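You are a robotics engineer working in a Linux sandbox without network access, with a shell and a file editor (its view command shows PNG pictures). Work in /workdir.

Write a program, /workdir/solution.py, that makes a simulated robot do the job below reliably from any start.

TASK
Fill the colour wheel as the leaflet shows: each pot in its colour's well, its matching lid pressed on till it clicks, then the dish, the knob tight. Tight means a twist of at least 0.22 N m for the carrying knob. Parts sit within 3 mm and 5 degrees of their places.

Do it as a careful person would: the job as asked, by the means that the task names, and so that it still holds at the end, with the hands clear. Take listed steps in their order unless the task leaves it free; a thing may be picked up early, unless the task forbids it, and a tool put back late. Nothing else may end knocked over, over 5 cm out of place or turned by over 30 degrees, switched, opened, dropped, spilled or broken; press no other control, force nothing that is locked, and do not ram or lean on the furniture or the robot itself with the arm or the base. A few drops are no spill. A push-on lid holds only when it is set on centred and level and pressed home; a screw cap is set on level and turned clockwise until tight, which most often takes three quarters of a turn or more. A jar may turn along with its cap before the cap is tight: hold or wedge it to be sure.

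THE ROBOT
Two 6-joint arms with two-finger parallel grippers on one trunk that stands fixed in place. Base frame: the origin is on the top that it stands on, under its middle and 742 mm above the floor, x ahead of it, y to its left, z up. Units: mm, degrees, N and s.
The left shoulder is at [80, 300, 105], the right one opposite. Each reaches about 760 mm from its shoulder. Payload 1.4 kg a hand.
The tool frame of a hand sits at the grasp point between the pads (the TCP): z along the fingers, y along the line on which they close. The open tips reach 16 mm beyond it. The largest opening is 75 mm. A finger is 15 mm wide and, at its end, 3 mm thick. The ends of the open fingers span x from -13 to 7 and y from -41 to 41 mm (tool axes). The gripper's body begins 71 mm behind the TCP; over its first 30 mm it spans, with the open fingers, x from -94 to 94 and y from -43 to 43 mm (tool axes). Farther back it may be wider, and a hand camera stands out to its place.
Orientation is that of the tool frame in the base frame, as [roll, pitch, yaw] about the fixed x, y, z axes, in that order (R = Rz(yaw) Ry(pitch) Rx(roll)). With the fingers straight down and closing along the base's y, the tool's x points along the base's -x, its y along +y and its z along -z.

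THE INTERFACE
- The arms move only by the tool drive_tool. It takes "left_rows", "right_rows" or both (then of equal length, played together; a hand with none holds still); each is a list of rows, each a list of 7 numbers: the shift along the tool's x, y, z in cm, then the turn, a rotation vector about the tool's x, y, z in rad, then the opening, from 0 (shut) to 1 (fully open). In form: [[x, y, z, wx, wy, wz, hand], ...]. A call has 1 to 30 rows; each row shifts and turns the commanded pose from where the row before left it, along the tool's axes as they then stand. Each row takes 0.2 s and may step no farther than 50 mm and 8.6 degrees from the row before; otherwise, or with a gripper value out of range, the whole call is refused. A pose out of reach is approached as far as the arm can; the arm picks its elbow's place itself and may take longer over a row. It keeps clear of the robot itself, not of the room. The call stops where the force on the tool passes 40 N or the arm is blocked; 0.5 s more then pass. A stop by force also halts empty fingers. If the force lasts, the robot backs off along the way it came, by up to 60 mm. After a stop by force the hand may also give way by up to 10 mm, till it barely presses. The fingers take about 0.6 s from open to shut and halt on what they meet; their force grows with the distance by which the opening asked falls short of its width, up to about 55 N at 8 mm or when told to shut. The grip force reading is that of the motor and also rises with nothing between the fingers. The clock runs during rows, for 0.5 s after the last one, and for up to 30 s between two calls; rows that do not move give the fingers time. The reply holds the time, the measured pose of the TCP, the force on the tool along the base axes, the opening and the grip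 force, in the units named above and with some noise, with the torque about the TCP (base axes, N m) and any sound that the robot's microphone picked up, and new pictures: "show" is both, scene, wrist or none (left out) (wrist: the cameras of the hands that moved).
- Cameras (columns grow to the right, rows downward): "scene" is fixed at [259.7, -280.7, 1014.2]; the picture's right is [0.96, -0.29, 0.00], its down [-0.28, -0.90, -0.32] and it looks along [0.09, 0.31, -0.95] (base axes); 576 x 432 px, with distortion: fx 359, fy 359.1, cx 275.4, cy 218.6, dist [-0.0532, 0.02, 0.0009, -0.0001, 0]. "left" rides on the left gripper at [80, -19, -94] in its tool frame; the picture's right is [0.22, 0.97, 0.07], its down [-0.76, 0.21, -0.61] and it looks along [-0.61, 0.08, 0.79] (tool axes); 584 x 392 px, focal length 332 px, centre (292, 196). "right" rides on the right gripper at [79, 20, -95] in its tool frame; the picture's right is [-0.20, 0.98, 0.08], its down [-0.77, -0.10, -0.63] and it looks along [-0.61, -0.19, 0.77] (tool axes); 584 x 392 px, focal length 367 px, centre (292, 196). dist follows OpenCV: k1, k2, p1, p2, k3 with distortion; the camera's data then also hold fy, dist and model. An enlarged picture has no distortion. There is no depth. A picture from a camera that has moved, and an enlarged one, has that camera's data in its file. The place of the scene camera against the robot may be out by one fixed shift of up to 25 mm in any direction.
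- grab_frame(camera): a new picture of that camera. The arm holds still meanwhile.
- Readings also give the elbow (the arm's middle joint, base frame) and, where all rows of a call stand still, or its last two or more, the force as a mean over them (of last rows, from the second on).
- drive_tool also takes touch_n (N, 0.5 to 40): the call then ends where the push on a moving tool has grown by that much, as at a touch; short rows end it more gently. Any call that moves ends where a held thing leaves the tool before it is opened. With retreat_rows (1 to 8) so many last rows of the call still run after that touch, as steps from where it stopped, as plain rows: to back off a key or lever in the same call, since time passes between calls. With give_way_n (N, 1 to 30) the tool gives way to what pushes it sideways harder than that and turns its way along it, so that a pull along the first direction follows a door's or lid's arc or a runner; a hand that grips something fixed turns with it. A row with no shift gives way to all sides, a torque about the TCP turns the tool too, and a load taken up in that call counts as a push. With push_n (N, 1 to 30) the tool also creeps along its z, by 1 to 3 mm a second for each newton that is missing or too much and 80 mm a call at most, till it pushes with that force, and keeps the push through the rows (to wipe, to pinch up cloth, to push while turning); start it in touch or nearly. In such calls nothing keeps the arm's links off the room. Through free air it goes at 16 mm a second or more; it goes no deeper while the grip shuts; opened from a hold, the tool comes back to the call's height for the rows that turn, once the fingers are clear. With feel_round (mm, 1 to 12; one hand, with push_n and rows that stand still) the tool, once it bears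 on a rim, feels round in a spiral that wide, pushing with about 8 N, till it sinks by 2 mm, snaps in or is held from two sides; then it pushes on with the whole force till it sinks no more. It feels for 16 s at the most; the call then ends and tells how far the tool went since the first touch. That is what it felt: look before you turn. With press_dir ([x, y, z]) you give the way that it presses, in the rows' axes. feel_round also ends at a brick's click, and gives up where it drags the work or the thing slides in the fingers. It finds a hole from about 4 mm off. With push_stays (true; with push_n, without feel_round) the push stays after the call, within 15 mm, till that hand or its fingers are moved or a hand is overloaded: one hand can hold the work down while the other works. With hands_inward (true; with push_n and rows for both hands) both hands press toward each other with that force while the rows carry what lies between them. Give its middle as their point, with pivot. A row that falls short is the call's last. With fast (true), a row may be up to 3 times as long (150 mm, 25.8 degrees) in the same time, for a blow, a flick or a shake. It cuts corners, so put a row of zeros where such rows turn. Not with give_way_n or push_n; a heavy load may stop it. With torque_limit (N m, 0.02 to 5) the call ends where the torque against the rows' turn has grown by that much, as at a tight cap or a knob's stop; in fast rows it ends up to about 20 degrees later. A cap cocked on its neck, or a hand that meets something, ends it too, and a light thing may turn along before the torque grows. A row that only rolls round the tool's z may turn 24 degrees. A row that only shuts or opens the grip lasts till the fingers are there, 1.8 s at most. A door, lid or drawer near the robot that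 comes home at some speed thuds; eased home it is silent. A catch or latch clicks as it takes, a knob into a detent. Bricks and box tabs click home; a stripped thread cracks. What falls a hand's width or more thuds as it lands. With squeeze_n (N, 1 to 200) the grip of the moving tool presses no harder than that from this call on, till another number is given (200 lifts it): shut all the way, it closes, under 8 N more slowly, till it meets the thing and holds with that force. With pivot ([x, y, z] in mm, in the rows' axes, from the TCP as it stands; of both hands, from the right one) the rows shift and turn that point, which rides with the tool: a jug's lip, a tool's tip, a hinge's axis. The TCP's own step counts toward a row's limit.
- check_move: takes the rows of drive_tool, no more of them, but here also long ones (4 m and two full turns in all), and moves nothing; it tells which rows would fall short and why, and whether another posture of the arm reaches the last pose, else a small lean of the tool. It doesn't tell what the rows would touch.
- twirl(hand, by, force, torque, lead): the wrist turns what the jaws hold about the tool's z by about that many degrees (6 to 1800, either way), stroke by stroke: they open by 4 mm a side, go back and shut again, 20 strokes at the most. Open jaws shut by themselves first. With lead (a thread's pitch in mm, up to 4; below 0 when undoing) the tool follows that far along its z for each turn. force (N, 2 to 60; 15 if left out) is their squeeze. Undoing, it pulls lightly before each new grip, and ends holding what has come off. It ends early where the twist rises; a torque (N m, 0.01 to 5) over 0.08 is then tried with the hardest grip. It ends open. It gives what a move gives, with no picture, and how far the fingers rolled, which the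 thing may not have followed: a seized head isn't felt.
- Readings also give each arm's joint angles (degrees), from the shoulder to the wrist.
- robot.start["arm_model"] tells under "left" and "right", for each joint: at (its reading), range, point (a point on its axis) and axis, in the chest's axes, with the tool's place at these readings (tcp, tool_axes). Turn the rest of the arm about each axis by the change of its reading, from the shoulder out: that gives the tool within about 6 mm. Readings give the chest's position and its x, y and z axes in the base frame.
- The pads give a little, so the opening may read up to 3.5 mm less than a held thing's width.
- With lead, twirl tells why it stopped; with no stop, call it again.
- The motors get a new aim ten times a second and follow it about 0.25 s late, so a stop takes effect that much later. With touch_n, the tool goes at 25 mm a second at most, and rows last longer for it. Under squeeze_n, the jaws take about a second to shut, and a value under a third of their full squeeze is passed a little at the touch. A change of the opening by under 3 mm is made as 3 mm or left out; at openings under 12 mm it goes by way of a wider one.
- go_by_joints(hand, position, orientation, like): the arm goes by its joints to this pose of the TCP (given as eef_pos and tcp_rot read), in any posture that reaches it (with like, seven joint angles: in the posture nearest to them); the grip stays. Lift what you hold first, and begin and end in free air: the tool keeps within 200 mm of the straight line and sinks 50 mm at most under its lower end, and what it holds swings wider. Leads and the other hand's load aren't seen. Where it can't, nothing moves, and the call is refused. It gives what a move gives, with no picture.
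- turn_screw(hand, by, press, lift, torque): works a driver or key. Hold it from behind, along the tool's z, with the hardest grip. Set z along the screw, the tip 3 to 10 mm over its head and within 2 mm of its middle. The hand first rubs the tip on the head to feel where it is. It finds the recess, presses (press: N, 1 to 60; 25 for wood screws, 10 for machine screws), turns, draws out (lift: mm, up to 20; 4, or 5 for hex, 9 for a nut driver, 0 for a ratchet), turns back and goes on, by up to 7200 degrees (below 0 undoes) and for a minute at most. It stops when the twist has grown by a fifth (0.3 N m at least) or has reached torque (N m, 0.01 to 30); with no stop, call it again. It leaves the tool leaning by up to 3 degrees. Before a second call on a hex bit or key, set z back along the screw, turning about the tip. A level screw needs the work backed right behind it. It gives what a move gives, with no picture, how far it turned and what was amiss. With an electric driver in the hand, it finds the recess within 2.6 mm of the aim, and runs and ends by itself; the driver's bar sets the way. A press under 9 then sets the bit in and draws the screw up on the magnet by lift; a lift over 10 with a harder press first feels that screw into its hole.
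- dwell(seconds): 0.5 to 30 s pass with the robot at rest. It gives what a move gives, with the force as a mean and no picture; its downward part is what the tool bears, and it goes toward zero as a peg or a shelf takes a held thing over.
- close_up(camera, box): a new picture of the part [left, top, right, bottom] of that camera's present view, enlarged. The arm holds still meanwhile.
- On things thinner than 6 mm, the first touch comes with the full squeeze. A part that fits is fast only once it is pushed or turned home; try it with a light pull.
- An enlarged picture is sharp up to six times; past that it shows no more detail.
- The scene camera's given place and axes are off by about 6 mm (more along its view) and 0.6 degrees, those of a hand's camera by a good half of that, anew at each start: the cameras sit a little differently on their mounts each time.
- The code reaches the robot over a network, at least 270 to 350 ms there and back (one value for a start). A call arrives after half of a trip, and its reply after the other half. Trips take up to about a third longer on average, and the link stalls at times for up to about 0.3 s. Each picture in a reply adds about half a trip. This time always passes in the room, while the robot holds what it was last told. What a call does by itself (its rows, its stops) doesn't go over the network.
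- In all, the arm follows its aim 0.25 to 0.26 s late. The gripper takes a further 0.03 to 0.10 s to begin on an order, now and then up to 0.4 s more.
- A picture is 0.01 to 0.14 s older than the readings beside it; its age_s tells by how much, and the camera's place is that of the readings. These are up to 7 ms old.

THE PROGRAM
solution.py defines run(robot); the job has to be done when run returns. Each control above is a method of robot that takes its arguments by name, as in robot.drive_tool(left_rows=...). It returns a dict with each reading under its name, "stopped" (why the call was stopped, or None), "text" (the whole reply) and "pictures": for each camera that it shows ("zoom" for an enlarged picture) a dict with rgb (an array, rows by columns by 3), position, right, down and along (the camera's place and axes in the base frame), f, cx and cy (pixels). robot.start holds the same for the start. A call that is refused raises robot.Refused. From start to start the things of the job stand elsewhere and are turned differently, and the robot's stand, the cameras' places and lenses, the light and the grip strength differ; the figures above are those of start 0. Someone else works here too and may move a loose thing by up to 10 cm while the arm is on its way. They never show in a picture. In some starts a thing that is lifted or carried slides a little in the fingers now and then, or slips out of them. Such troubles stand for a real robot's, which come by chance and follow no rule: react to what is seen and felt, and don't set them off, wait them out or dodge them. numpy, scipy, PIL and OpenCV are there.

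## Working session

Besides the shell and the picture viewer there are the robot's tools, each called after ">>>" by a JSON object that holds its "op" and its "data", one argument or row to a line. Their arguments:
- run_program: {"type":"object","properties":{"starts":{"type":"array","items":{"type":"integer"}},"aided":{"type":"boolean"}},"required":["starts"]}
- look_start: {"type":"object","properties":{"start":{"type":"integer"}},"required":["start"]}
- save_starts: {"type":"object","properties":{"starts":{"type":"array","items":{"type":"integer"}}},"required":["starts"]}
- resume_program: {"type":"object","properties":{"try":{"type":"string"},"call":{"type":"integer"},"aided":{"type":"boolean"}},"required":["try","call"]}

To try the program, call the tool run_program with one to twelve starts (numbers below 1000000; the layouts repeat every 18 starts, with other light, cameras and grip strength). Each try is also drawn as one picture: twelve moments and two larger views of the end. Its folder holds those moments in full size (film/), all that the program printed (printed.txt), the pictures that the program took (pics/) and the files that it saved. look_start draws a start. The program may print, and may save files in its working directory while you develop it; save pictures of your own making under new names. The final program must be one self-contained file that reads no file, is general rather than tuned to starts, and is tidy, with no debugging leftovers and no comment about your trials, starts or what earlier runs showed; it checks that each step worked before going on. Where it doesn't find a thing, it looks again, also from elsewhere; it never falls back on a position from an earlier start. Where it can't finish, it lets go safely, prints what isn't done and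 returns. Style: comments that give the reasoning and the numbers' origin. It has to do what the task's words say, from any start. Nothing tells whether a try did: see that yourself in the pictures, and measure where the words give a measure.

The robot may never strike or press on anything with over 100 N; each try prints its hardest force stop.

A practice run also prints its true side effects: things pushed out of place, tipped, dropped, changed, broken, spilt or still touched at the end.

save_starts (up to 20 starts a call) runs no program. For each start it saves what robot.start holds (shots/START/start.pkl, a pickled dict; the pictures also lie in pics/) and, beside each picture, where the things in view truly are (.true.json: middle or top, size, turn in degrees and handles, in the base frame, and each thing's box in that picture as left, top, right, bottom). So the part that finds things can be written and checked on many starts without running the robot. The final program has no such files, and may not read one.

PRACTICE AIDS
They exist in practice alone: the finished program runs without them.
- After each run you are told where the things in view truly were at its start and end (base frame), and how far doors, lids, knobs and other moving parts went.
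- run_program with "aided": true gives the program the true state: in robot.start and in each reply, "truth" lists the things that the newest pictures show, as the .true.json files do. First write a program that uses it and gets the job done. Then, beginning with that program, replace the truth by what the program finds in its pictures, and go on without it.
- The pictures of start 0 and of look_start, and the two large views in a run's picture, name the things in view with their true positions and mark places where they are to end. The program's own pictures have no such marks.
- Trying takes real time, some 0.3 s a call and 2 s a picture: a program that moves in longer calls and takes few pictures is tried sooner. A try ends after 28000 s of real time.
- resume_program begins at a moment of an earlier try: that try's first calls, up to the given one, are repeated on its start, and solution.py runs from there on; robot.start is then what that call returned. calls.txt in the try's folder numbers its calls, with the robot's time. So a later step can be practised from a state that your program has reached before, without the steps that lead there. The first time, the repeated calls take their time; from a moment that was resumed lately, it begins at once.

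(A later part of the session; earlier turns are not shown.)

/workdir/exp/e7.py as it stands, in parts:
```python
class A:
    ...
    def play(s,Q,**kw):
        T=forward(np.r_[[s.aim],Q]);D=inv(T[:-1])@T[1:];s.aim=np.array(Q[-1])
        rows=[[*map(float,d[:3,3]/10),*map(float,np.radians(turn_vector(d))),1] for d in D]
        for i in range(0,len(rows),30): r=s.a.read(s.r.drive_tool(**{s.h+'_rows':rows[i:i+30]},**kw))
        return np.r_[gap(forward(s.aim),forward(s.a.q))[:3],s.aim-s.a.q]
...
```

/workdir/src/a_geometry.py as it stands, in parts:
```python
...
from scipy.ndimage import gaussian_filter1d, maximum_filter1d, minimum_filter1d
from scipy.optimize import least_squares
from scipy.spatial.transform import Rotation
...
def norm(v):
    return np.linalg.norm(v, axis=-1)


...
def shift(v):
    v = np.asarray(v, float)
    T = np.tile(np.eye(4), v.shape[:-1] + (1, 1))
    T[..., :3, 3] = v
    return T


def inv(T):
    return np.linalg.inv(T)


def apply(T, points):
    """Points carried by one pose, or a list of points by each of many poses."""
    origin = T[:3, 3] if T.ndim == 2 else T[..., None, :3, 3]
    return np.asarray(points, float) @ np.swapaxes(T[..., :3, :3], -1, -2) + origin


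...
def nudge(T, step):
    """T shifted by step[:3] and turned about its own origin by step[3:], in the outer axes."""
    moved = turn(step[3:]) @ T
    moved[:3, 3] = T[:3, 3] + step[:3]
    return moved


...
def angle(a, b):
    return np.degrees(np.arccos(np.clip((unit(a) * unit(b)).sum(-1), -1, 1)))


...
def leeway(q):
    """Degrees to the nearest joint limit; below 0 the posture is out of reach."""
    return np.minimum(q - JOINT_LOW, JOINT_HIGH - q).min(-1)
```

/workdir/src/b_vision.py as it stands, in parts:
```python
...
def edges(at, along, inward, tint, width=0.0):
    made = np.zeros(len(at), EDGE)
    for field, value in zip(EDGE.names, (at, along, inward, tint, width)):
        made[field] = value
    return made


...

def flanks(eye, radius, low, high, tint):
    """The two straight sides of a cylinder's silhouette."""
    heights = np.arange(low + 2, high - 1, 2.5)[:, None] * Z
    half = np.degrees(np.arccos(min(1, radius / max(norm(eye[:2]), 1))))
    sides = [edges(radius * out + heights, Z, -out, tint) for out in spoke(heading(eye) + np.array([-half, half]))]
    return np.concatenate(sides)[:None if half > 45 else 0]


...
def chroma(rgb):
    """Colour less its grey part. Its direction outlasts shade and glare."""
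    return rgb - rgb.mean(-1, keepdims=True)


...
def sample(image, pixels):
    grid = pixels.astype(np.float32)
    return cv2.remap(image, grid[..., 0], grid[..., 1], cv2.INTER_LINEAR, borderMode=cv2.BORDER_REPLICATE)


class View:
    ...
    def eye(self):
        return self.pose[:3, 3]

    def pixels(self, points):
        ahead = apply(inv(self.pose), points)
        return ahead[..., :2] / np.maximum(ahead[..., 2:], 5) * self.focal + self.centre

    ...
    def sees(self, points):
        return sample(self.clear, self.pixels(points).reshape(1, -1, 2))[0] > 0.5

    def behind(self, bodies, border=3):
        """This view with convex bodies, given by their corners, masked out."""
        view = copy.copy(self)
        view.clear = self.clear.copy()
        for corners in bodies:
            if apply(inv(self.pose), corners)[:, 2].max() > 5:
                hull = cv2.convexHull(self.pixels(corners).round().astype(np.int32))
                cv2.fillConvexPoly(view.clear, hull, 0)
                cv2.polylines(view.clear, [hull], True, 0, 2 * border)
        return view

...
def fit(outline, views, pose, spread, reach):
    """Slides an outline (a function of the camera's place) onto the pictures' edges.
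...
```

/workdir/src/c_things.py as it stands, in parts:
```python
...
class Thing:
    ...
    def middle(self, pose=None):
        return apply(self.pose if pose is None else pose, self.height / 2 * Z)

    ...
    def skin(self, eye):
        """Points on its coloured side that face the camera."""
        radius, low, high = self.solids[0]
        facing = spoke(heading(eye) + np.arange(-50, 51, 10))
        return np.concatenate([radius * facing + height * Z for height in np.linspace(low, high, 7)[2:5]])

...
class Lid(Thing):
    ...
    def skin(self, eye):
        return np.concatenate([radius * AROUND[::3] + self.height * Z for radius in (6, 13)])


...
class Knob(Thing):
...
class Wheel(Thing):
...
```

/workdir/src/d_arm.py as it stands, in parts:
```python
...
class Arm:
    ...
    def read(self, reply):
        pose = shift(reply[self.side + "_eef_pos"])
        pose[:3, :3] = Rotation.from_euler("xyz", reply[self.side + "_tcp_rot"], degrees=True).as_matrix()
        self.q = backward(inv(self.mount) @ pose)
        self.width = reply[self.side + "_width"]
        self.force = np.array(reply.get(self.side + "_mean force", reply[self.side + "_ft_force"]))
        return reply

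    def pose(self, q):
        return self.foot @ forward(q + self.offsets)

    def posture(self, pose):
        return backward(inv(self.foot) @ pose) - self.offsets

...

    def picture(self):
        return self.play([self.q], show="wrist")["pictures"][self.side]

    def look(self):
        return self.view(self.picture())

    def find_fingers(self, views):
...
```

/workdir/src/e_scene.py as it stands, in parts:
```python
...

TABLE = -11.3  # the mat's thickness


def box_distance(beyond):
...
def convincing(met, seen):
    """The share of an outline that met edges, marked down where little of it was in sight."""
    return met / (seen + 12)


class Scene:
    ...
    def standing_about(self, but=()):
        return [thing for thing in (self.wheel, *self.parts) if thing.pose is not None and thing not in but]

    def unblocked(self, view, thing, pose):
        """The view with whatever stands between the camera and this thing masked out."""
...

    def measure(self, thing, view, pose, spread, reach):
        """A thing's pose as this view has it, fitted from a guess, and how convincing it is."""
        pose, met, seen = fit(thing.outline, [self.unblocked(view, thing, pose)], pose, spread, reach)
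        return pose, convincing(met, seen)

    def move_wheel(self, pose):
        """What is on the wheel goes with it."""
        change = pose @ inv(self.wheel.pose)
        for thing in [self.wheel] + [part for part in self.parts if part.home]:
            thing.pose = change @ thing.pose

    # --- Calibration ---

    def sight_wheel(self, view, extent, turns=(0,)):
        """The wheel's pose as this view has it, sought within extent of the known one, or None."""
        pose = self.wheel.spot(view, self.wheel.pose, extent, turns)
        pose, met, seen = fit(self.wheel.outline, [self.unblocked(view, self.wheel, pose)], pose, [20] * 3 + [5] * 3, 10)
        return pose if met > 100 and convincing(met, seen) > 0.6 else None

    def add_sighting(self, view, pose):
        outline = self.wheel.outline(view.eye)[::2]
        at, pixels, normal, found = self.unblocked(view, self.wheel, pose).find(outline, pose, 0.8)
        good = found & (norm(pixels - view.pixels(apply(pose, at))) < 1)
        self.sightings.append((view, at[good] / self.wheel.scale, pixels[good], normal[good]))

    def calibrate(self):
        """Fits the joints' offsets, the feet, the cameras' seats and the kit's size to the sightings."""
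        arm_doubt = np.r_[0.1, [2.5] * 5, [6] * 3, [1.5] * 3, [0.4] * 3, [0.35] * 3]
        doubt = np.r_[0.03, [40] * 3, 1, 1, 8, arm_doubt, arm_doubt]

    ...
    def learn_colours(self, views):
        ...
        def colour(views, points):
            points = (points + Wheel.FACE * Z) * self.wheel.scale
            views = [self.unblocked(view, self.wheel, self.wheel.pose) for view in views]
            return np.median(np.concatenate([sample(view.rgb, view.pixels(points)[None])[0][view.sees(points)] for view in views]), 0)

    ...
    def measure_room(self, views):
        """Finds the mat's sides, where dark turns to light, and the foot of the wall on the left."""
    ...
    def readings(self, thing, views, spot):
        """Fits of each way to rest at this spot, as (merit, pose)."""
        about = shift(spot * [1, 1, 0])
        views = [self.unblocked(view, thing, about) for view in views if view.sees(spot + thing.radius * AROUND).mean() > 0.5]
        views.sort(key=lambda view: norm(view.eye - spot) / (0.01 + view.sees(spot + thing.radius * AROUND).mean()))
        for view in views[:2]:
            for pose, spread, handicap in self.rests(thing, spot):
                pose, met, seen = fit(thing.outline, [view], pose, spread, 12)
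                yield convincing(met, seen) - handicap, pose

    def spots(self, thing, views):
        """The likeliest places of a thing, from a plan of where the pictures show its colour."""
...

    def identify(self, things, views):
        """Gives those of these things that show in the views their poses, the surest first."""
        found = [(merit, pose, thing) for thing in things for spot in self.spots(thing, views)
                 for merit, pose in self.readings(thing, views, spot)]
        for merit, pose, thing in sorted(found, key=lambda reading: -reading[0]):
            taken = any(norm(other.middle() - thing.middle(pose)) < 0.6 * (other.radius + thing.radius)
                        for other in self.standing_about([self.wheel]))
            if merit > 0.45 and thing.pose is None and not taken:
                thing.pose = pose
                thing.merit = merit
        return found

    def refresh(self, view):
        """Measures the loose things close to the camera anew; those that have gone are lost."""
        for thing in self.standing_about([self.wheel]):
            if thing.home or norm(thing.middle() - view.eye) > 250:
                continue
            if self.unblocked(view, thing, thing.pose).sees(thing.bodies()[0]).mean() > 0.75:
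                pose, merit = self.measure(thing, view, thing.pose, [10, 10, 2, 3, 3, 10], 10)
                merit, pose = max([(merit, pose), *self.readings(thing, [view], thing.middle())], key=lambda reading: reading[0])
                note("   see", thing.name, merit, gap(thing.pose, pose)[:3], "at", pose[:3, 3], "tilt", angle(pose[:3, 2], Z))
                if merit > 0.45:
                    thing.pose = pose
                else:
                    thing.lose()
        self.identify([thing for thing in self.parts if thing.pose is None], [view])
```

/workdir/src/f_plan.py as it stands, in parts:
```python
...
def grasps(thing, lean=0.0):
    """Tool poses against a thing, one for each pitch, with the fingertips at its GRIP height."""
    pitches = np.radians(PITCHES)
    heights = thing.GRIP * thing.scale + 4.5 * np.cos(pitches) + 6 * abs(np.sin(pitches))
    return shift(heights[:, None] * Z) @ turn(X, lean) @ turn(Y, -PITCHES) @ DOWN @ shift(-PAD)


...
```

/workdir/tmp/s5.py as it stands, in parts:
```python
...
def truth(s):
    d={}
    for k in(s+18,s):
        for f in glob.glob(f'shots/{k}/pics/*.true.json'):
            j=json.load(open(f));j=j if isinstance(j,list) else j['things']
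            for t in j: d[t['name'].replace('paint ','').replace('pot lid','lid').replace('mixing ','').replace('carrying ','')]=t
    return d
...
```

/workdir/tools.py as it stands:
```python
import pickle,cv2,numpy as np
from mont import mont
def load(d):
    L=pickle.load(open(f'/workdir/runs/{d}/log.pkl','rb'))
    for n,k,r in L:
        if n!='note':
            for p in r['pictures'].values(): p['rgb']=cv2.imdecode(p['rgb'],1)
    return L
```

View /workdir/start0/pics/000_scene.png

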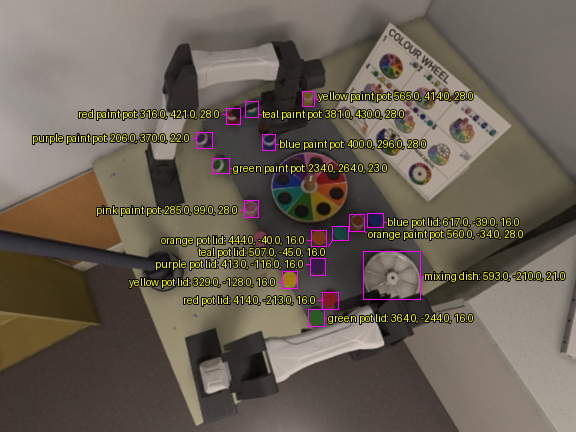

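```bash
cd /workdir && sed -n 1,140p runs/016_start0/notes.txt | cut -c1-260; ls runs/016_start0
```

```text
[31 98s] fingers left [-1.8 -1. 2.9] 71 72
[66 222s] fingers right [ 4.9 -0.9 -5.2] 71 72
[67 228s] calibrated 0.79 scale 150.48 26 18
[67 228s] mat 187.0 0.36
[67 228s] mat 380.0 0.37
[67 228s] wall 418.0 [418. 428.] [3.2 3.6]
[67 228s]   plan red pot  cost 8.31 direct 8.31 stops 1
[69 261s]    see red pot 0.87 [-0.5 0.4 0.1] at [-94.2 331.5 0.3] tilt 0.79
[69 261s]    see knob 0.61 [-6.3 1.2 -0.1] at [-30.3 246.4 1.5] tilt 0.19
[69 261s]   plan red pot  cost 7.71 direct 7.71 stops 1
[69 261s]  take red pot left [ 28. -22. 144. 19. -1. 2.] pitch 34.0 lean 0.0
[71 266s]    down [-0.7 -1.6 1.6 -0.2 -0. -0.5]
[75 272s]    shut 39.2 39.93 [-0.3 -0.4 -0.4 0. -0.1 -0.5]
[77 275s]    hold [-0.3 -0.5 0.1 -0.1 -0.1 0.1] 74 123
[77 275s]   plan red pot held cost 6.83 direct 6.83 stops 1
[77 275s]  put red pot final [-19. 30. 85. 27. -2. 3.]
[79 282s]    hold [ 0.1 0. -0.2 -0. 0.1 0. ] 79 123
[79 282s]    wheel [-1.6 -1.2 -1. -0.1 -0.4 -0.2] 0.89
[79 282s]   miss 5 [ -3.3 -2.4 -24.6] [-0.4 -0.6 -0. ]
[81 285s]    hold [ 0.3 0.1 -0.3 -0.2 0.9 0.1] 84 121
[81 285s]    wheel [-0.2 0.2 0.7 -0.2 -0.2 -0.1] 0.85
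[81 285s]   miss 5 [ 2.3 -1.3 4.9] [-1.2 -1.4 -0. ]
[83 288s]    hold [ 0.3 -0. -0.3 0. 0. -0. ] 80 121
[83 288s]    wheel [ 0.2 0.5 0.5 -0. 0. 0.1] 0.86
[83 288s]   miss 5 [0.2 0. 1.2] [-0.2 0.2 -0. ]
[84 290s]     > stopped in row 7 (left hand): the force on the tool changed by as much as was asked; the commanded pose now lies on the row's line, as far along as the tool got
[84 290s]   lowered [ 0.2 -0.2 10.5 -0.2 -0.4 -0. ] [-3.2 0.5 1.3]
[85 297s]     > the left tool went since the first touch: [-1.4, 0.2, -10.7] | stopped in row 5 (left hand): it sank and bears again, or is held from two sides; the commanded pose is now the measured one
[89 304s]    wheel [ 0.7 -0.3 -0.3 0.1 0. 0. ] 0.87
[89 304s]   check red pot [-1.2 0.2 1.3 -0.1 -0.3 0. ] 0.61
[89 304s]   plan orange pot  cost 11.64 direct 11.64 stops 1
[92 316s]    see blue lid 0.75 [-3.3 -0.1 0.8] at [ 116.4 -176.3 0.2] tilt 0.55
[92 316s]   plan orange pot  cost 11.03 direct 11.03 stops 1
[92 316s]  take orange pot right [21. 39. 82. 16. 28. 27.] pitch 50.0 lean 0.0
[94 320s]    down [-1. 0.7 5.6 0.1 -0.3 0.4]
[96 324s]    shut 39.2 39.93 [ 0.4 0.8 -0.4 0.1 -0.1 0.3]
[98 327s]    hold [ 0.4 0.6 0.4 0.2 -3.2 -0.3] 61 88
[98 327s]   plan orange pot held cost 6.37 direct 6.37 stops 1
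[98 327s]  put orange pot final [38. 42. 73. 17. 2. 2.]
[100 331s]    hold [-0.1 -0.1 0.1 -0. -0.2 0. ] 59 89
[100 331s]    wheel [ 1.5 -0.8 -0. 0.5 0.2 -0.2] 0.84
[100 331s]   miss 5 [ 0.2 0.8 -27.2] [0.7 0.6 0. ]
[102 334s]    hold [ 0.2 0.2 -0.2 -0.2 0.3 0.3] 53 89
[102 334s]    wheel [ 0.3 -0.5 0.1 0. -0.1 -0.1] 0.86
[102 334s]   miss 5 [2.1 1.7 3.6] [ 0.7 -1.1 -0. ]
[104 337s]    hold [-0.1 -0.1 0.1 0.1 -0.2 -0.1] 61 89
[104 337s]    wheel [-0.3 0.1 1.3 0.1 -0.1 0.2] 0.87
[104 337s]   miss 5 [-2. 0.4 2.4] [ 0.1 -0. 0. ]
[106 340s]    hold [-0. 0. -0.2 0. -0.2 -0. ] 55 89
[106 340s]    wheel [-0.9 1.2 0.6 -0. -0.1 0.1] 0.87
[106 340s]   miss 5 [-1.6 0.6 2.8] [0. 0.2 0. ]
[108 343s]    hold [-0. -0. 0.2 -0.2 0.4 0.2] 47 89
[108 343s]    wheel [-0.5 1.1 0. 0. -0. 0. ] 0.87
[108 343s]   miss 5 [-0.7 0.8 1.4] [-0.1 -0.3 -0. ]
[110 346s]    hold [-0.8 -0. -1.2 0.7 -3.7 -0.7] 61 88
[110 346s]    wheel [-0.1 0.4 -0. -0. 0.1 0. ] 0.86
[110 346s]   miss 5 [ 1.8 2.1 -1.7] [-1.2 3.6 0. ]
[112 348s]    hold [-0.3 0.3 -1.2 0.9 -2.4 -0.8] 50 110
[112 348s]    wheel [-0.2 -0.5 -1.8 -0. 0.2 0.1] 0.86
[112 348s]   miss 5 [-2.5 -1.2 -9.6] [-0.3 3.9 0. ]
[114 351s]    hold [ 1.4 -0.3 2.1 -1. 5.9 1.1] 50 88
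[114 351s]    wheel [ 1.2 -2.1 -0.1 -0. -0. -0.3] 0.86
[115 353s]     > stopped in row 4 (right hand): the force on the tool changed by as much as was asked; the commanded pose now lies on the row's line, as far along as the tool got
[115 353s]   lowered [ 2.1 6.5 17.1 0.4 -0.7 0.2] [-5.2 -4.2 -2.1]
[116 371s]     > the right tool went since the first touch: [0.5, 1.2, -3.0]
[121 378s]    wheel [ 0.5 0.8 1.3 -0. -0.1 0. ] 0.74
[121 378s]   check orange pot [ 3.1 2.4 -1.5 1.5 2.5 0. ] 0.14
[121 378s]   plan yellow pot  cost 7.75 direct 7.75 stops 1
[124 391s]    see yellow pot 0.74 [-2.2 -0.3 0.5] at [151.2 280.5 -0.8] tilt 0.49
[124 391s]   plan yellow pot  cost 6.75 direct 6.75 stops 1
[124 391s]  take yellow pot left [14. 38. 74. 39. -2. 0.] pitch 26.0 lean 0.0
[126 396s]    down [-0.2 -0.8 2.7 -0.2 -0.1 0.1]
[131 404s]    shut 39.2 39.93 [ 1.5 -1.5 1. -0.3 -0.7 0.5]
[133 407s]    hold [-0.5 -1.5 -0.9 -0. -0.5 0. ] 79 128
[133 407s]   plan yellow pot held cost 6.21 direct 6.21 stops 1
[133 407s]  put yellow pot final [-33. 34. 75. 40. 1. 7.]
[135 414s]    hold [ 0.1 0. -0.2 -0. 0. 0. ] 79 128
[135 414s]    wheel [-1.1 1.4 -1.9 -0.7 0.2 0.4] 0.73
[135 414s]   miss 5 [ -0.4 2.1 -24.8] [-0.9 -0.1 -0. ]
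[137 417s]    hold [ 0.4 -0.3 -0.4 0.2 0.2 -0.1] 91 128
[137 417s]    wheel [ 0.3 0.9 1.1 -0. -0. 0. ] 0.72
[137 417s]   miss 5 [-1.8 -0. 2.6] [-0.4 -0.2 -0. ]
[139 420s]    hold [-0.1 0.1 0. -0.1 -0.1 0. ] 88 128
[139 420s]    wheel [-0.6 -1.5 -0. 0. -0.2 -0.2] 0.72
[139 420s]   miss 5 [-1.4 -0.4 -0. ] [-0.3 -0. -0. ]
[141 423s]    hold [ 0. -0. 0. 0. 0. -0.] 87 128
[141 423s]    wheel [-0.7 -0.5 0.2 0.1 0.1 -0.1] 0.73
[141 423s]   miss 5 [-0.9 -0.9 -0.3] [-0.2 -0.1 -0. ]
[143 426s]    hold [ 0. -0. -0. 0. 0. -0.] 89 128
[143 426s]    wheel [-0.1 -0.2 -0.1 0. 0. 0. ] 0.74
[143 426s]   miss 5 [ 0.8 -1.6 0.6] [-0.2 -0.1 -0. ]
[145 428s]    hold [-0.1 0.1 0.1 -0.1 -0.1 0. ] 82 128
[145 428s]    wheel [ 0.3 0.1 -0.3 -0.1 0. 0. ] 0.75
[145 428s]   miss 5 [ 0.1 2. -2.9] [ 0.1 0.4 -0. ]
[147 431s]    hold [ 0.2 -0.1 -0.2 0.1 0.1 -0. ] 90 128
[147 431s]    wheel [0.3 1.2 0.3 0.1 0.2 0.1] 0.73
[147 431s]   miss 5 [ 2.7 -0.4 1.6] [-0.3 0. -0. ]
[149 434s]    hold [-0.2 0.3 0.3 -0.1 0. 0.1] 81 128
[149 434s]    wheel [ 0.3 0.3 -1.2 0. -0.1 0.2] 0.73
[150 436s]     > stopped in row 6 (left hand): the force on the tool changed by as much as was asked; the commanded pose now lies on the row's line, as far along as the tool got
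[150 436s]   lowered [ 0.4 -1.7 11.8 0.5 0.4 0. ] [-3.1 1.9 -2.2]
[151 439s]     > the left tool went since the first touch: [-0.4, 0.3, -9.2] | stopped in row 5 (left hand): it sank and bears again, or is held from two sides; the commanded pose is now the measured one
[155 446s]    wheel [ 0. -0.5 0.5 -0.1 -0.1 -0.1] 0.68
[155 446s]   check yellow pot [-0.7 -0.2 1. -0.1 -0.3 -0. ] 0.66
[155 446s]   plan red lid  cost 14.29 direct 17.41 stops 11
[158 458s]    see red lid 0.81 [-0.2 -0.1 -0.2] at [-113.5 -310.5 -1.2] tilt 0.19
[158 458s]    see purple lid 0.79 [-1.9 0. 0.3] at [ -96.4 -214.4 -1.7] tilt 1.14
[158 458s]   plan red lid  cost 13.5 direct 17.89 stops 11
[158 458s]  take red lid right [15. 22. 99. 48. 0. 6.] pitch 10.0 lean 0.0
[160 464s]    down [ 0.3 -0.6 0.8 -0.2 0.3 0.1]
[161 466s]    shut 41.4 42.74 [ 0.4 0.2 0. -0. 0.4 0.2]
[163 469s]    hold [-0.2 0. 0.9 -0.7 -1.7 0.1] 46 56
[163 469s]   plan red lid held cost 11.41 direct inf stops 11
[163 469s]  put red lid [-140.6 -133.6 0. ] [42. 30. 87. 54. -1. -1.]
[166 477s]     > stopped in row 7 (right hand): the force on the tool changed by as much as was asked; the commanded pose now lies on the row's line, as far along as the tool got
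[169 483s]   plan red lid  cost 6.63 direct 6.63 stops 1
[172 496s]    see red lid 0.82 [ 0.5 1.5 -0.9] at [-140.3 -131.5 -2. ] tilt 1.26
[172 496s]    see orange lid 0.8 [-0.9 1.6 -0.5] at [ -51.6 -145.3 -0.6] tilt 2.09
[172 496s]    see yellow lid 0.82 [-1. -1. -0.7] at [-180.9 -211.9 -2.3] tilt 1.65
[172 496s]    see purple lid 0.76 [ 0.9 -1.4 0.3] at [ -95.5 -215.8 -1.4] tilt 0.5
[172 496s]   plan red lid  cost 6.81 direct 6.81 stops 1
[172 496s]  take red lid left [-50. 18. 110. 13. -0. 5.] pitch 34.0 lean 0.0
[174 501s]    down [ 0.2 -0.5 4. -0.2 -0.2 0. ]
[176 504s]    shut 41.4 42.74 [-0.5 -1.6 -1. -0. -0.1 -0. ]
[178 508s]    hold [ 0.8 -1.3 -2. -0.3 -0.2 0.2] 47 56
[178 508s]   plan red lid held cost 3.06 direct 3.06 stops 1
[178 508s]  put red lid final [-19. 30. 82. 30. -1. 4.]
[180 513s]    hold [-0.6 0.1 0.9 0.2 0.1 -0.1] 48 56
[180 513s]    wheel [ 1.1 1. -0.8 0.2 0.1 0. ] 0.69
[180 513s]    base [-1.4 0.2 1.5 -0.1 0. -0. ] 0.68
[180 513s]   miss 28 [ 0.3 -2.9 -3.6] [-0.2 0.2 -0. ]
[180 513s]   miss 4 [ 0.4 -3. -27.6] [-0.2 0.2 -0. ]
[182 516s]    hold [ 0.1 -0. 0.1 -0.2 -0.4 0.1] 49 56
[182 516s]    wheel [-1.8 -1.8 -0.4 0. -0.2 -0.2] 0.77
[182 516s]   miss 4 [-0.5 -2.8 1.2] [-0.7 -0.3 -0. ]
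[184 519s]    hold [-0. 0. -0. 0.1 0.1 -0. ] 50 56
[184 519s]    wheel [-0.2 -0.3 0.3 -0.1 -0.1 -0.1] 0.77
[184 519s]   miss 4 [-0.7 -1.5 2.1] [-0.6 -0.4 -0. ]
[186 522s]    hold [ 0.1 -0. -0.2 0.1 0.1 -0. ] 50 56
[186 522s]    wheel [ 0.2 -0.2 0.4 0. 0. 0.1] 0.78
calls.txt
film
film.png
log.pkl
notes.txt
pics
printed.txt
solution.py
```

```bash
cd /workdir && cat tmp/fake.py tmp/s5.py tmp/s10.py tmp/s17.py; ls exp tmp | head -100
```

```text
from lib import *
class Fake:
    def __init__(s,start):
        s.start=start;s.T={};s.w={'left':75,'right':75};s.rows=0
        for h in s.w: s.T[h]=shift(start[h+'_eef_pos']);s.T[h][:3,:3]=Rotation.from_euler('xyz',start[h+'_tcp_rot'],degrees=True).as_matrix()
    def drive_tool(s,**k):
        r=dict(stopped=None,text='',pictures=s.start['pictures'])
        for h in s.w:
            for row in k.get(h+'_rows',[]):
                row=np.array(row);assert norm(row[:3])<5 and norm(row[3:6])<.15,row;s.T[h]=s.T[h]@shift(row[:3]*10)@turn(np.degrees(row[3:6]));s.w[h]=max(39,row[6]*75);s.rows+=1
            r.update({h+'_eef_pos':s.T[h][:3,3],h+'_tcp_rot':Rotation.from_matrix(s.T[h][:3,:3]).as_euler('xyz',degrees=True),h+'_width':s.w[h],h+'_ft_force':[0,0,0]})
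        return r
if __name__=='__main__':
    s=4;O,V,F=pickle.load(open(f'tmp/c{s}.pkl','rb'));rb=Fake(load(runof(s))[0][2]);S=Scene([Arm(rb,h) for h in('left','right')]);S.wheel.pose=np.eye(4)
    for a,b in zip(S.arms,O.arms): a.foot,a.offsets,a.camera=b.foot,b.offsets,b.camera;a.play(paced(np.linspace(a.q,PARKED)))
    S.stand=a.foot@inv(a.mount)
    for t,u in zip(S.parts,O.parts): t.tint,t.scale=u.tint,u.scale
    S.measure_room(V);t0=time.time()
    for a in S.arms:
        for v in sweep(S,a,own_half(S,a),7): print(v.q.round(),a.tool[:3,3].round(),rb.rows,time.time()-t0)
    S.identify(S.parts,V);print([(t.name,round(t.merit,2)) if t.pose is not None else (t.name,None) for t in S.parts],time.time()-t0)
    for t in S.parts:
        if t.pose is not None:
          for _ in range(3):
            a,tool,stop=plan_carry(S,t);travel(S,a,a.posture(raised(tool,HOVER)));a.load=t;a.hold=inv(tool)@t.pose;t.lose();_,tl,stop=plan_carry(S,t,a);travel(S,a,a.posture(raised(tl,HOVER+20)));a.load=None;t.pose=stop
            print(a.side,a.posture(tool).round(),a.posture(tl).round(),round(angle(tl[:3,0],stop[:3,2])-90),stop[:3,3].round(),rb.rows,round(time.time()-t0))
            if np.allclose(stop,t.place): break
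        t.pose=t.place;t.home=True
from lib import *
import json
def truth(s):
    d={}
    for k in(s+18,s):
        for f in glob.glob(f'shots/{k}/pics/*.true.json'):
            j=json.load(open(f));j=j if isinstance(j,list) else j['things']
            for t in j: d[t['name'].replace('paint ','').replace('pot lid','lid').replace('mixing ','').replace('carrying ','')]=t
    return d
class R: pass
def calib(s):
    L=load(runof(s));rb=R();rb.start=L[0][2];arms=[Arm(rb,h) for h in('left','right')];S=Scene(arms);S.wheel.pose=np.eye(4);stand=shift([-430,-30,-6]);first=True;extra=[];t0=time.time()
    for a in arms: a.foot=stand@a.mount
    for a in arms:
        rs=[r for n,k,r in L[1:] if n=='drive_tool' and a.side in r['pictures']]
        for r in rs[:5]:
            a.read(r);v=a.view(r['pictures'][a.side]);T=S.sight_wheel(v,200 if first else 80,range(0,360,5) if first else(0,))
            if T is None: print('miss',a.side);continue
            if first: stand=inv(shift(T[:3,3])@turn(Z,heading(T[:3,0])))@stand
            first=False;S.add_sighting(v,T);e=S.calibrate(stand)
        extra+=[(a,r) for r in rs[5:]]
    S.learn_colours();V=[x[0] for x in S.sightings];F=[]
    for i,(a,r) in enumerate(extra): a.read(r);(V if i%6<3 else F).append(a.view(r['pictures'][a.side]))
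    print(s,'rms',round(e,2),'scale',round(S.wheel.scale*150,1),truth(s)['dish']['size'][0],[gap(a.bracket,a.camera)[:3].round(1) for a in arms],[a.balance for a in arms],round(time.time()-t0))
    return S,V,F
if __name__=='__main__':
  for s in map(int,sys.argv[1:]):
    S,V,F=calib(s)
    try: S.measure_room(V)
    except Trouble as e: print(e)
    for a in S.arms: a.robot=None
    pickle.dump((S,V,F),open(f'tmp/c{s}.pkl','wb'))
from lib import *
sys.path.append('tmp');from s5 import truth
for s in map(int,sys.argv[1:]):
    S,V,F=pickle.load(open(f'tmp/c{s}.pkl','rb'));t0=time.time();S.identify(S.parts,V);d=truth(s)
    if s==0: print(d['red pot'],[k for k in d if 'heel' in k])
    A=np.array([t.middle() for t in S.parts if t.pose is not None and t.name in d]);B=np.array([d[t.name]['centre'] for t in S.parts if t.pose is not None and t.name in d])
    x=least_squares(lambda x:(apply(nudge(np.eye(4),np.r_[x[:3],0,0,x[3]]),A)-B).ravel(),np.r_[np.median(B-A,0),0],loss='soft_l1').x;W=nudge(np.eye(4),np.r_[x[:3],0,0,x[3]])
    o=[]
    for t in S.parts:
        if t.pose is None: o.append(f'{t.name} NONE {apply(inv(W),d[t.name]["centre"]).round() if t.name in d else ""}')
        elif t.name in d:
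            e=apply(W,t.middle())-d[t.name]['centre'];ti=angle(t.pose[:3,2],Z)
            if norm(e)>7 or abs(ti-d[t.name].get('tilt',0))>6 or t.merit<.55: o.append(f'{t.name} {e.round()} tilt {ti:.0f}/{d[t.name].get("tilt",0)} m{t.merit:.2f}')
    print(s,round(time.time()-t0),'s',o)
from lib import *
sys.path.append('tmp');from s5 import truth
def hue(c): c=chroma(np.array(c,float));return np.degrees(np.arctan2(3**.5*(c[1]-c[2]),2*c[0]-c[1]-c[2]))
R={}
for s in map(int,sys.argv[2:]):
    S,V,F=pickle.load(open(f'tmp/c{s}.pkl','rb'));S.mat=np.eye(4);S.measure_room(V);found=S.identify(S.parts,V);d=truth(s)
    ts=[t for t in S.parts if t.pose is not None and t.name in d]
    A=np.array([t.middle() for t in ts]);B=np.array([d[t.name]['centre'] for t in ts])
    x=least_squares(lambda x:(apply(nudge(np.eye(4),np.r_[x[:3],0,0,x[3]]),A)-B).ravel(),np.r_[np.median(B-A,0),0],loss='soft_l1').x;W=nudge(np.eye(4),np.r_[x[:3],0,0,x[3]])
    for t in ts:
        if norm(apply(W,t.middle())-d[t.name]['centre'])>12: print('WRONG',s,t.name,t.merit);continue
        for v in V:
            u=S.unblocked(v,t,t.pose)
            if u.sees(t.bodies()[0]).mean()>.9:
                T,m=S.measure(t,v,t.pose,[10,10,2,2,2,2],8)
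                if m>.5:
                    c=np.median(sample(v.rgb,v.pixels(apply(T,t.skin(apply(inv(T),v.eye))))[None])[0],0)
                    R.setdefault(t.name,[]).append((s,(hue(c)-hue(t.tint)+180)%360-180,norm(chroma(c))/(c.max()+15),c.max(),hue(t.tint)%360))
pickle.dump(R,open(sys.argv[1],'wb'))
exp:
e1.py
e2.py
e3.py
e4.py
e5.py
e6.py
e7.py

tmp:
D.pkl
M.pkl
c0.pkl
c1.pkl
c10.pkl
c11.pkl
c12.pkl
c13.pkl
c14.pkl
c15.pkl
c16.pkl
c17.pkl
c2.pkl
c3.pkl
c4.pkl
c5.pkl
c6.pkl
c7.pkl
c8.pkl
c9.pkl
fake.py
h1.pkl
h2.pkl
o1
o2
s1.py
s10.py
s11.py
s12.py
s13.py
s14.py
s15.py
s16.py
s17.py
s2.py
s3.py
s4.py
s5.py
s6.py
s7.py
s8.py
s9.py
t1.py
t2.py
t3.py
t4.py
t5.py
t6.py
t7.py
t8.py
w4.png
w5.png
wheels.pkl
```

```bash
cd /workdir && cat > tmp/s18.py <<'E'
from lib import *
# feasible heading ranges for knob strokes
for s in range(0,18):
    S,V,F=pickle.load(open(f'tmp/c{s}.pkl','rb'))
    k=Knob('knob');pose=shift([0,0,91.1]);o=[]
    for a in S.arms:
        d=norm(a.foot[:2,3]);r=[]
        for p,h in zip(PITCHES,grasps(k)):
            if p not in(0,10,18,26,34):continue
            q=a.posture(pose@HEADINGS@h);q2=a.posture(shift(35*Z)@pose@HEADINGS@h)
            r.append(f'{p}:{((leeway(q)>2)&(q[:,2]>45)).sum()*10}/{q[:,2].max():.0f}')
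        o.append(f'{d:.0f} '+' '.join(r))
    print(s,' | '.join(o))
E
./py tmp/s18.py
```

```text
0 440 0:0/70 10:120/47 18:160/66 26:160/80 34:160/93 | 575 0:0/12 10:0/12 18:0/12 26:0/12 34:0/24
1 543 0:0/14 10:0/14 18:0/14 26:0/24 34:70/58 | 461 0:0/59 10:0/24 18:110/54 26:130/72 34:150/86
2 410 0:0/79 10:130/61 18:150/75 26:160/88 34:160/99 | 428 0:0/73 10:120/53 18:150/70 26:160/83 34:160/95
3 459 0:20/66 10:0/40 18:160/62 26:160/77 34:160/90 | 574 0:0/13 10:0/13 18:0/13 26:0/13 34:0/39
4 373 0:140/91 10:210/76 18:190/88 26:180/98 34:170/109 | 522 0:0/12 10:0/12 18:0/12 26:0/44 34:100/65
5 481 0:0/49 10:0/13 18:0/43 26:120/64 34:140/79 | 501 0:0/31 10:0/13 18:0/13 26:70/53 34:110/71
6 394 0:120/84 10:210/69 18:180/81 26:180/93 34:170/104 | 409 0:70/81 10:170/63 18:170/77 26:170/89 34:170/101
7 411 0:30/80 10:150/62 18:160/76 26:160/89 34:160/100 | 555 0:0/12 10:0/12 18:0/12 26:0/12 34:40/49
8 556 0:0/12 10:0/12 18:0/12 26:0/12 34:0/44 | 515 0:0/14 10:0/14 18:0/14 26:40/49 34:100/69
9 472 0:0/55 10:0/12 18:70/49 26:120/68 34:140/83 | 515 0:0/13 10:0/13 18:0/13 26:20/46 34:90/67
10 498 0:0/35 10:0/13 18:0/21 26:70/55 34:110/73 | 556 0:0/21 10:0/21 18:0/21 26:0/21 34:20/47
11 571 0:0/13 10:0/13 18:0/13 26:0/13 34:0/37 | 458 0:0/62 10:0/32 18:120/57 26:140/74 34:150/87
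12 413 0:0/78 10:110/60 18:150/75 26:150/87 34:160/99 | 560 0:0/13 10:0/13 18:0/13 26:0/13 34:0/43
13 561 0:0/13 10:0/13 18:0/13 26:0/13 34:0/43 | 503 0:0/30 10:0/13 18:0/13 26:70/53 34:110/71
14 492 0:0/44 10:0/14 18:0/35 26:100/61 34:120/77 | 513 0:0/14 10:0/14 18:0/14 26:30/47 34:90/68
15 467 0:0/54 10:0/12 18:60/49 26:130/67 34:140/82 | 542 0:0/12 10:0/12 18:0/12 26:0/12 34:60/53
16 490 0:0/47 10:0/12 18:0/40 26:110/62 34:130/78 | 533 0:0/15 10:0/15 18:0/15 26:0/41 34:90/65
17 423 0:0/74 10:130/54 18:150/70 26:170/83 34:170/95 | 547 0:0/12 10:0/12 18:0/12 26:0/12 34:0/45
```

```bash
cd /workdir && cp -r src /tmp/src_ctx3 && python3 - <<'E'
import re
def sub(f,a,b):
    s=open(f).read();assert s.count(a)==1,(f,a,s.count(a));open(f,'w').write(s.replace(a,b))
open('ed.py','w').write('''def sub(f,a,b):
    import glob;f=glob.glob(f'/workdir/src/{f}*.py')[0] if len(f)<4 else f
    s=open(f).read();assert s.count(a)==1,(f,a,s.count(a));open(f,'w').write(s.replace(a,b))
def redef(f,name,new):
    """replace a top-level function or a method by name"""
    import glob,ast;f=glob.glob(f'/workdir/src/{f}*.py')[0];s=open(f).read();t=ast.parse(s)
    for part in name.split('.'): t=[n for n in t.body if getattr(n,'name',0)==part][0]
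    L=s.split('\\n');L[min([t.lineno]+[d.lineno for d in t.decorator_list])-1:t.end_lineno]=new.strip('\\n').split('\\n') if new else [];open(f,'w').write('\\n'.join(L))
''')
from ed import *
sub('a_','from scipy.optimize import least_squares','from scipy.optimize import least_squares, linear_sum_assignment')
sub('b_','''def flanks(''','''def carried(pose, outline):
    """An outline, given in this pose's axes, in the outer ones."""
    along, inward = (outline[way] @ pose[:3, :3].T for way in ("along", "inward"))
    return edges(apply(pose, outline["at"]), along, inward, outline["tint"], outline["width"])


def flanks(''')
sub('b_','''    def behind(self''','''    def colours(self, points):
        """The colours at those of these points that are in sight."""
        return sample(self.rgb, self.pixels(points)[None])[0][self.sees(points)]

    def behind(self''')
sub('e_','np.concatenate([sample(view.rgb, view.pixels(points)[None])[0][view.sees(points)] for view in views])','np.concatenate([view.colours(points) for view in views])')
sub('d_','''    def picture(self):
        return self.play([self.q], show="wrist")["pictures"][self.side]
''','''    def picture(self):
        """The picture that came with the last move, or else a new one."""
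        if self.side not in self.pictures:
            self.play([self.q], show="wrist")
        return self.pictures.pop(self.side)
''')
sub('d_','''        self.force = np''','''        self.pictures = dict(reply["pictures"])
        self.force = np''')
redef('e_','Scene.measure','''
    def measure(self, thing, view, pose, spread, reach):
        """A thing's pose as this view has it, fitted from a guess, and how convincing it is."""
        view = self.unblocked(view, thing, pose)
        pose, met, seen = fit(thing.outline, [view], pose, spread, reach)
        return pose, convincing(met, seen) - self.off_colour(thing, view, pose)

    def off_colour(self, thing, view, pose):
        """A mark-down for a pot or lid whose colour comes nearer to that of another."""
        colours = view.colours(apply(pose, thing.skin(apply(inv(pose), view.eye))))
        if thing in (self.dish, self.knob) or not len(colours):
            return 0
        apart = angle(chroma(np.median(colours, 0)), np.array([thing.tint] + [pot.tint for pot in self.pots]))
        return max(apart[0] - apart.min(), apart[0] - 20) / 50

    def in_sight(self, thing, view, pose):
        """What shows of the outline of the wheel or of a thing on it."""
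        outline = thing.outline(apply(inv(pose), view.eye))
        points = apply(pose, outline["at"])
        proud = apply(inv(self.wheel.pose), points)[:, 2] > Wheel.FACE * thing.scale - 0.5
        return outline[proud & self.unblocked(view, thing, pose).sees(points)]

    def measure_together(self, things, view, spread, reach):
        """The pose of the first of these things, by all of them as one body, and how convincing it is."""
        pose = things[0].pose
        outline = np.concatenate([carried(inv(pose) @ thing.pose, self.in_sight(thing, view, thing.pose)) for thing in things])
        pose, met, seen = fit(lambda eye: outline, [view], pose, spread, reach)
        return pose, convincing(met, seen)
''')
sub('e_','yield convincing(met, seen) - handicap, pose','yield convincing(met, seen) - handicap - self.off_colour(thing, view, pose), pose')
redef('e_','Scene.identify','''
    def identify(self, things, views):
        """Gives those of these things that show in the views their poses, one thing to a site."""
        found = [(merit, pose, k) for k, thing in enumerate(things) for spot in self.spots(thing, views)
                 for merit, pose in self.readings(thing, views, spot) if merit > SURE]
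        sites = [(thing.middle(), thing.radius) for thing in self.standing_about([self.wheel])]
        known, poses = len(sites), {}
        gains = np.zeros((len(things), known + len(found)))
        for merit, pose, k in sorted(found, key=lambda reading: -reading[0]):
            sites.append((things[k].middle(pose), things[k].radius))
            site = next(n for n, (middle, radius) in enumerate(sites) if norm(middle - sites[-1][0]) < 0.6 * (radius + things[k].radius))
            if site < len(sites) - 1:
                sites.pop()
            if site >= known and not gains[k, site]:
                gains[k, site], poses[k, site] = merit - SURE, pose
        for k, site in zip(*linear_sum_assignment(gains, maximize=True)):
            things[k].pose = poses.get((k, site))
            things[k].merit = gains[k, site] + SURE
''')
sub('e_','if merit > 0.45:','if merit > SURE:')
sub('e_','''thickness
''','''thickness
SURE = 0.45  # a true outline meets edges along 0.6 to 0.9 of its length, a false one along up to 0.4
''')
E
cat > tmp/s10.py <<'E'
from lib import *
sys.path.append('tmp');from s5 import truth
def note(*a):pass
import lib;lib.note=note
for s in map(int,sys.argv[1:]):
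    S,V,F=pickle.load(open(f'tmp/c{s}.pkl','rb'));S.mat=np.eye(4);S.measure_room(V);t0=time.time();S.identify(S.parts,V);d=truth(s)
    A=np.array([t.middle() for t in S.parts if t.pose is not None and t.name in d]);B=np.array([d[t.name]['centre'] for t in S.parts if t.pose is not None and t.name in d])
    x=least_squares(lambda x:(apply(nudge(np.eye(4),np.r_[x[:3],0,0,x[3]]),A)-B).ravel(),np.r_[np.median(B-A,0),0],loss='soft_l1').x;W=nudge(np.eye(4),np.r_[x[:3],0,0,x[3]])
    o=[]
    for t in S.parts:
        if t.pose is None: o.append(f'{t.name} NONE {apply(inv(W),d[t.name]["centre"]).round() if t.name in d else ""}')
        elif t.name in d:
            e=apply(W,t.middle())-d[t.name]['centre'];ti=angle(t.pose[:3,2],Z)
            if norm(e)>7 or abs(ti-d[t.name].get('tilt',0))>6 or t.merit<.55: o.append(f'{t.name} {e.round()} tilt {ti:.0f}/{d[t.name].get("tilt",0)} m{t.merit:.2f}')
    print(s,round(time.time()-t0),'s',o)
E
(./py tmp/s10.py 0 1 2 3 4 5 6 7 8 > tmp/o1 2>&1 & ./py tmp/s10.py 9 10 11 12 13 14 15 16 17 > tmp/o2 2>&1; wait); cat tmp/o1 tmp/o2
```

```text
0 18 s ['green pot NONE [-201.  194.   13.]', 'purple pot NONE [-209.  304.   12.]', 'green lid [ 2. -9. -1.] tilt 0/0 m0.78', 'blue lid NONE [ 117. -176.    6.]', 'dish NONE [  61. -339.   11.]']
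1 21 s ['red pot [8. 6. 0.] tilt 0/0 m0.78', 'purple pot [6. 6. 1.] tilt 0/0 m0.72', 'orange lid [-1. -1. -3.] tilt 0/18 m0.74']
2 18 s ['yellow pot NONE [-150.  346.   16.]', 'red lid NONE [ -84. -313.    4.]', 'teal lid NONE [-199. -259.   -1.]', 'blue lid NONE [ -88. -393.    4.]', 'purple lid [ 3. -2. -2.] tilt 24/17 m0.67', 'dish NONE [  65. -334.   10.]']
3 19 s ['red pot [-0.  7. -1.] tilt 0/0 m0.84', 'orange pot [-6. 10.  3.] tilt 1/0 m0.78', 'green pot NONE [-215.  257.   12.]', 'teal pot [11.  5.  0.] tilt 1/0 m0.65', 'blue pot [ 0. 10. -0.] tilt 95/0 m0.51', 'pink pot [ 5. -7.  0.] tilt 0/0 m0.81', 'red lid [ 4. -8.  0.] tilt 0/0 m0.76', 'orange lid [-4. -9.  3.] tilt 21/24 m0.74', 'green lid [  0. -10.  -2.] tilt 0/0 m0.79', 'blue lid [-3. -7. -1.] tilt 0/0 m0.77', 'dish [ 1. -7.  3.] tilt 1/0 m0.86']
4 19 s ['green pot NONE [-201.  214.   12.]', 'dish NONE [ 105. -254.   12.]']
5 19 s ['green pot [5. 5. 1.] tilt 0/0 m0.65', 'yellow lid [ -2. -11.   0.] tilt 0/0 m0.82']
6 19 s ['orange lid NONE [-164. -386.    3.]', 'yellow lid NONE [ -64. -348.    6.]', 'purple lid NONE [-150. -266.    6.]']
7 19 s ['red pot NONE [-129.  335.   18.]', 'orange lid [-1. -7. -3.] tilt 0/0 m0.69']
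8 19 s ['red pot NONE [-110.  327.   18.]', 'teal pot [-48.  16.   1.] tilt 0/0 m0.85', 'blue lid [-3. -7. -1.] tilt 0/0 m0.79', 'dish NONE [  25. -325.   11.]']
9 20 s ['green pot [ 8. -1.  2.] tilt 0/0 m0.77', 'teal pot [-0. -0. -2.] tilt 30/27 m0.46', 'purple pot [-12.   1.   9.] tilt 89/25 m0.51', 'dish NONE [  89. -339.   10.]']
10 20 s ['green pot [7. 0. 3.] tilt 0/0 m0.65', 'red lid [-7. -1. -4.] tilt 0/0 m0.81', 'green lid [ 0. -3. -5.] tilt 0/24 m0.78', 'pink lid [ 9. -4.  2.] tilt 0/0 m0.76', 'dish NONE [  76. -294.   10.]']
11 19 s ['blue pot [-4.  1.  4.] tilt 89/0 m0.46', 'orange lid [-4. -2. -0.] tilt 21/23 m0.49', 'teal lid [-3. -0. -2.] tilt 21/27 m0.78', 'blue lid [-0. -8. -2.] tilt 0/0 m0.75', 'dish NONE [  96. -328.   11.]']
12 20 s []
13 19 s ['yellow lid NONE [ -98. -393.    1.]', 'green lid [ 3. -1. -6.] tilt 0/23 m0.78', 'teal lid [ -2. -13.  -1.] tilt 1/0 m0.71', 'blue lid [-0. -7. -0.] tilt 1/0 m0.79', 'pink lid NONE ']
14 16 s ['red pot NONE [-196.  292.   11.]', 'yellow pot [ 7. 10. -1.] tilt 0/0 m0.49', 'green pot NONE [  8. 360.  17.]', 'pink pot NONE [-116.  379.   17.]', 'teal lid [-5. -4.  2.] tilt 0/0 m0.79', 'purple lid [ 2. -2. -2.] tilt 15/23 m0.72']
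15 19 s []
16 19 s ['green pot NONE [-198.  338.   13.]', 'red lid [ -3. -10.   1.] tilt 0/0 m0.75', 'orange lid NONE [-110. -370.    7.]', 'teal lid [ -0. -10.  -2.] tilt 0/0 m0.75', 'blue lid [  1. -12.  -1.] tilt 0/0 m0.75', 'dish NONE [  58. -317.   13.]']
17 19 s ['purple pot [-7. -7. 11.] tilt 1/0 m0.56', 'green lid [ 3. -8. -3.] tilt 0/0 m0.79', 'dish NONE [ 106. -322.   11.]']
```

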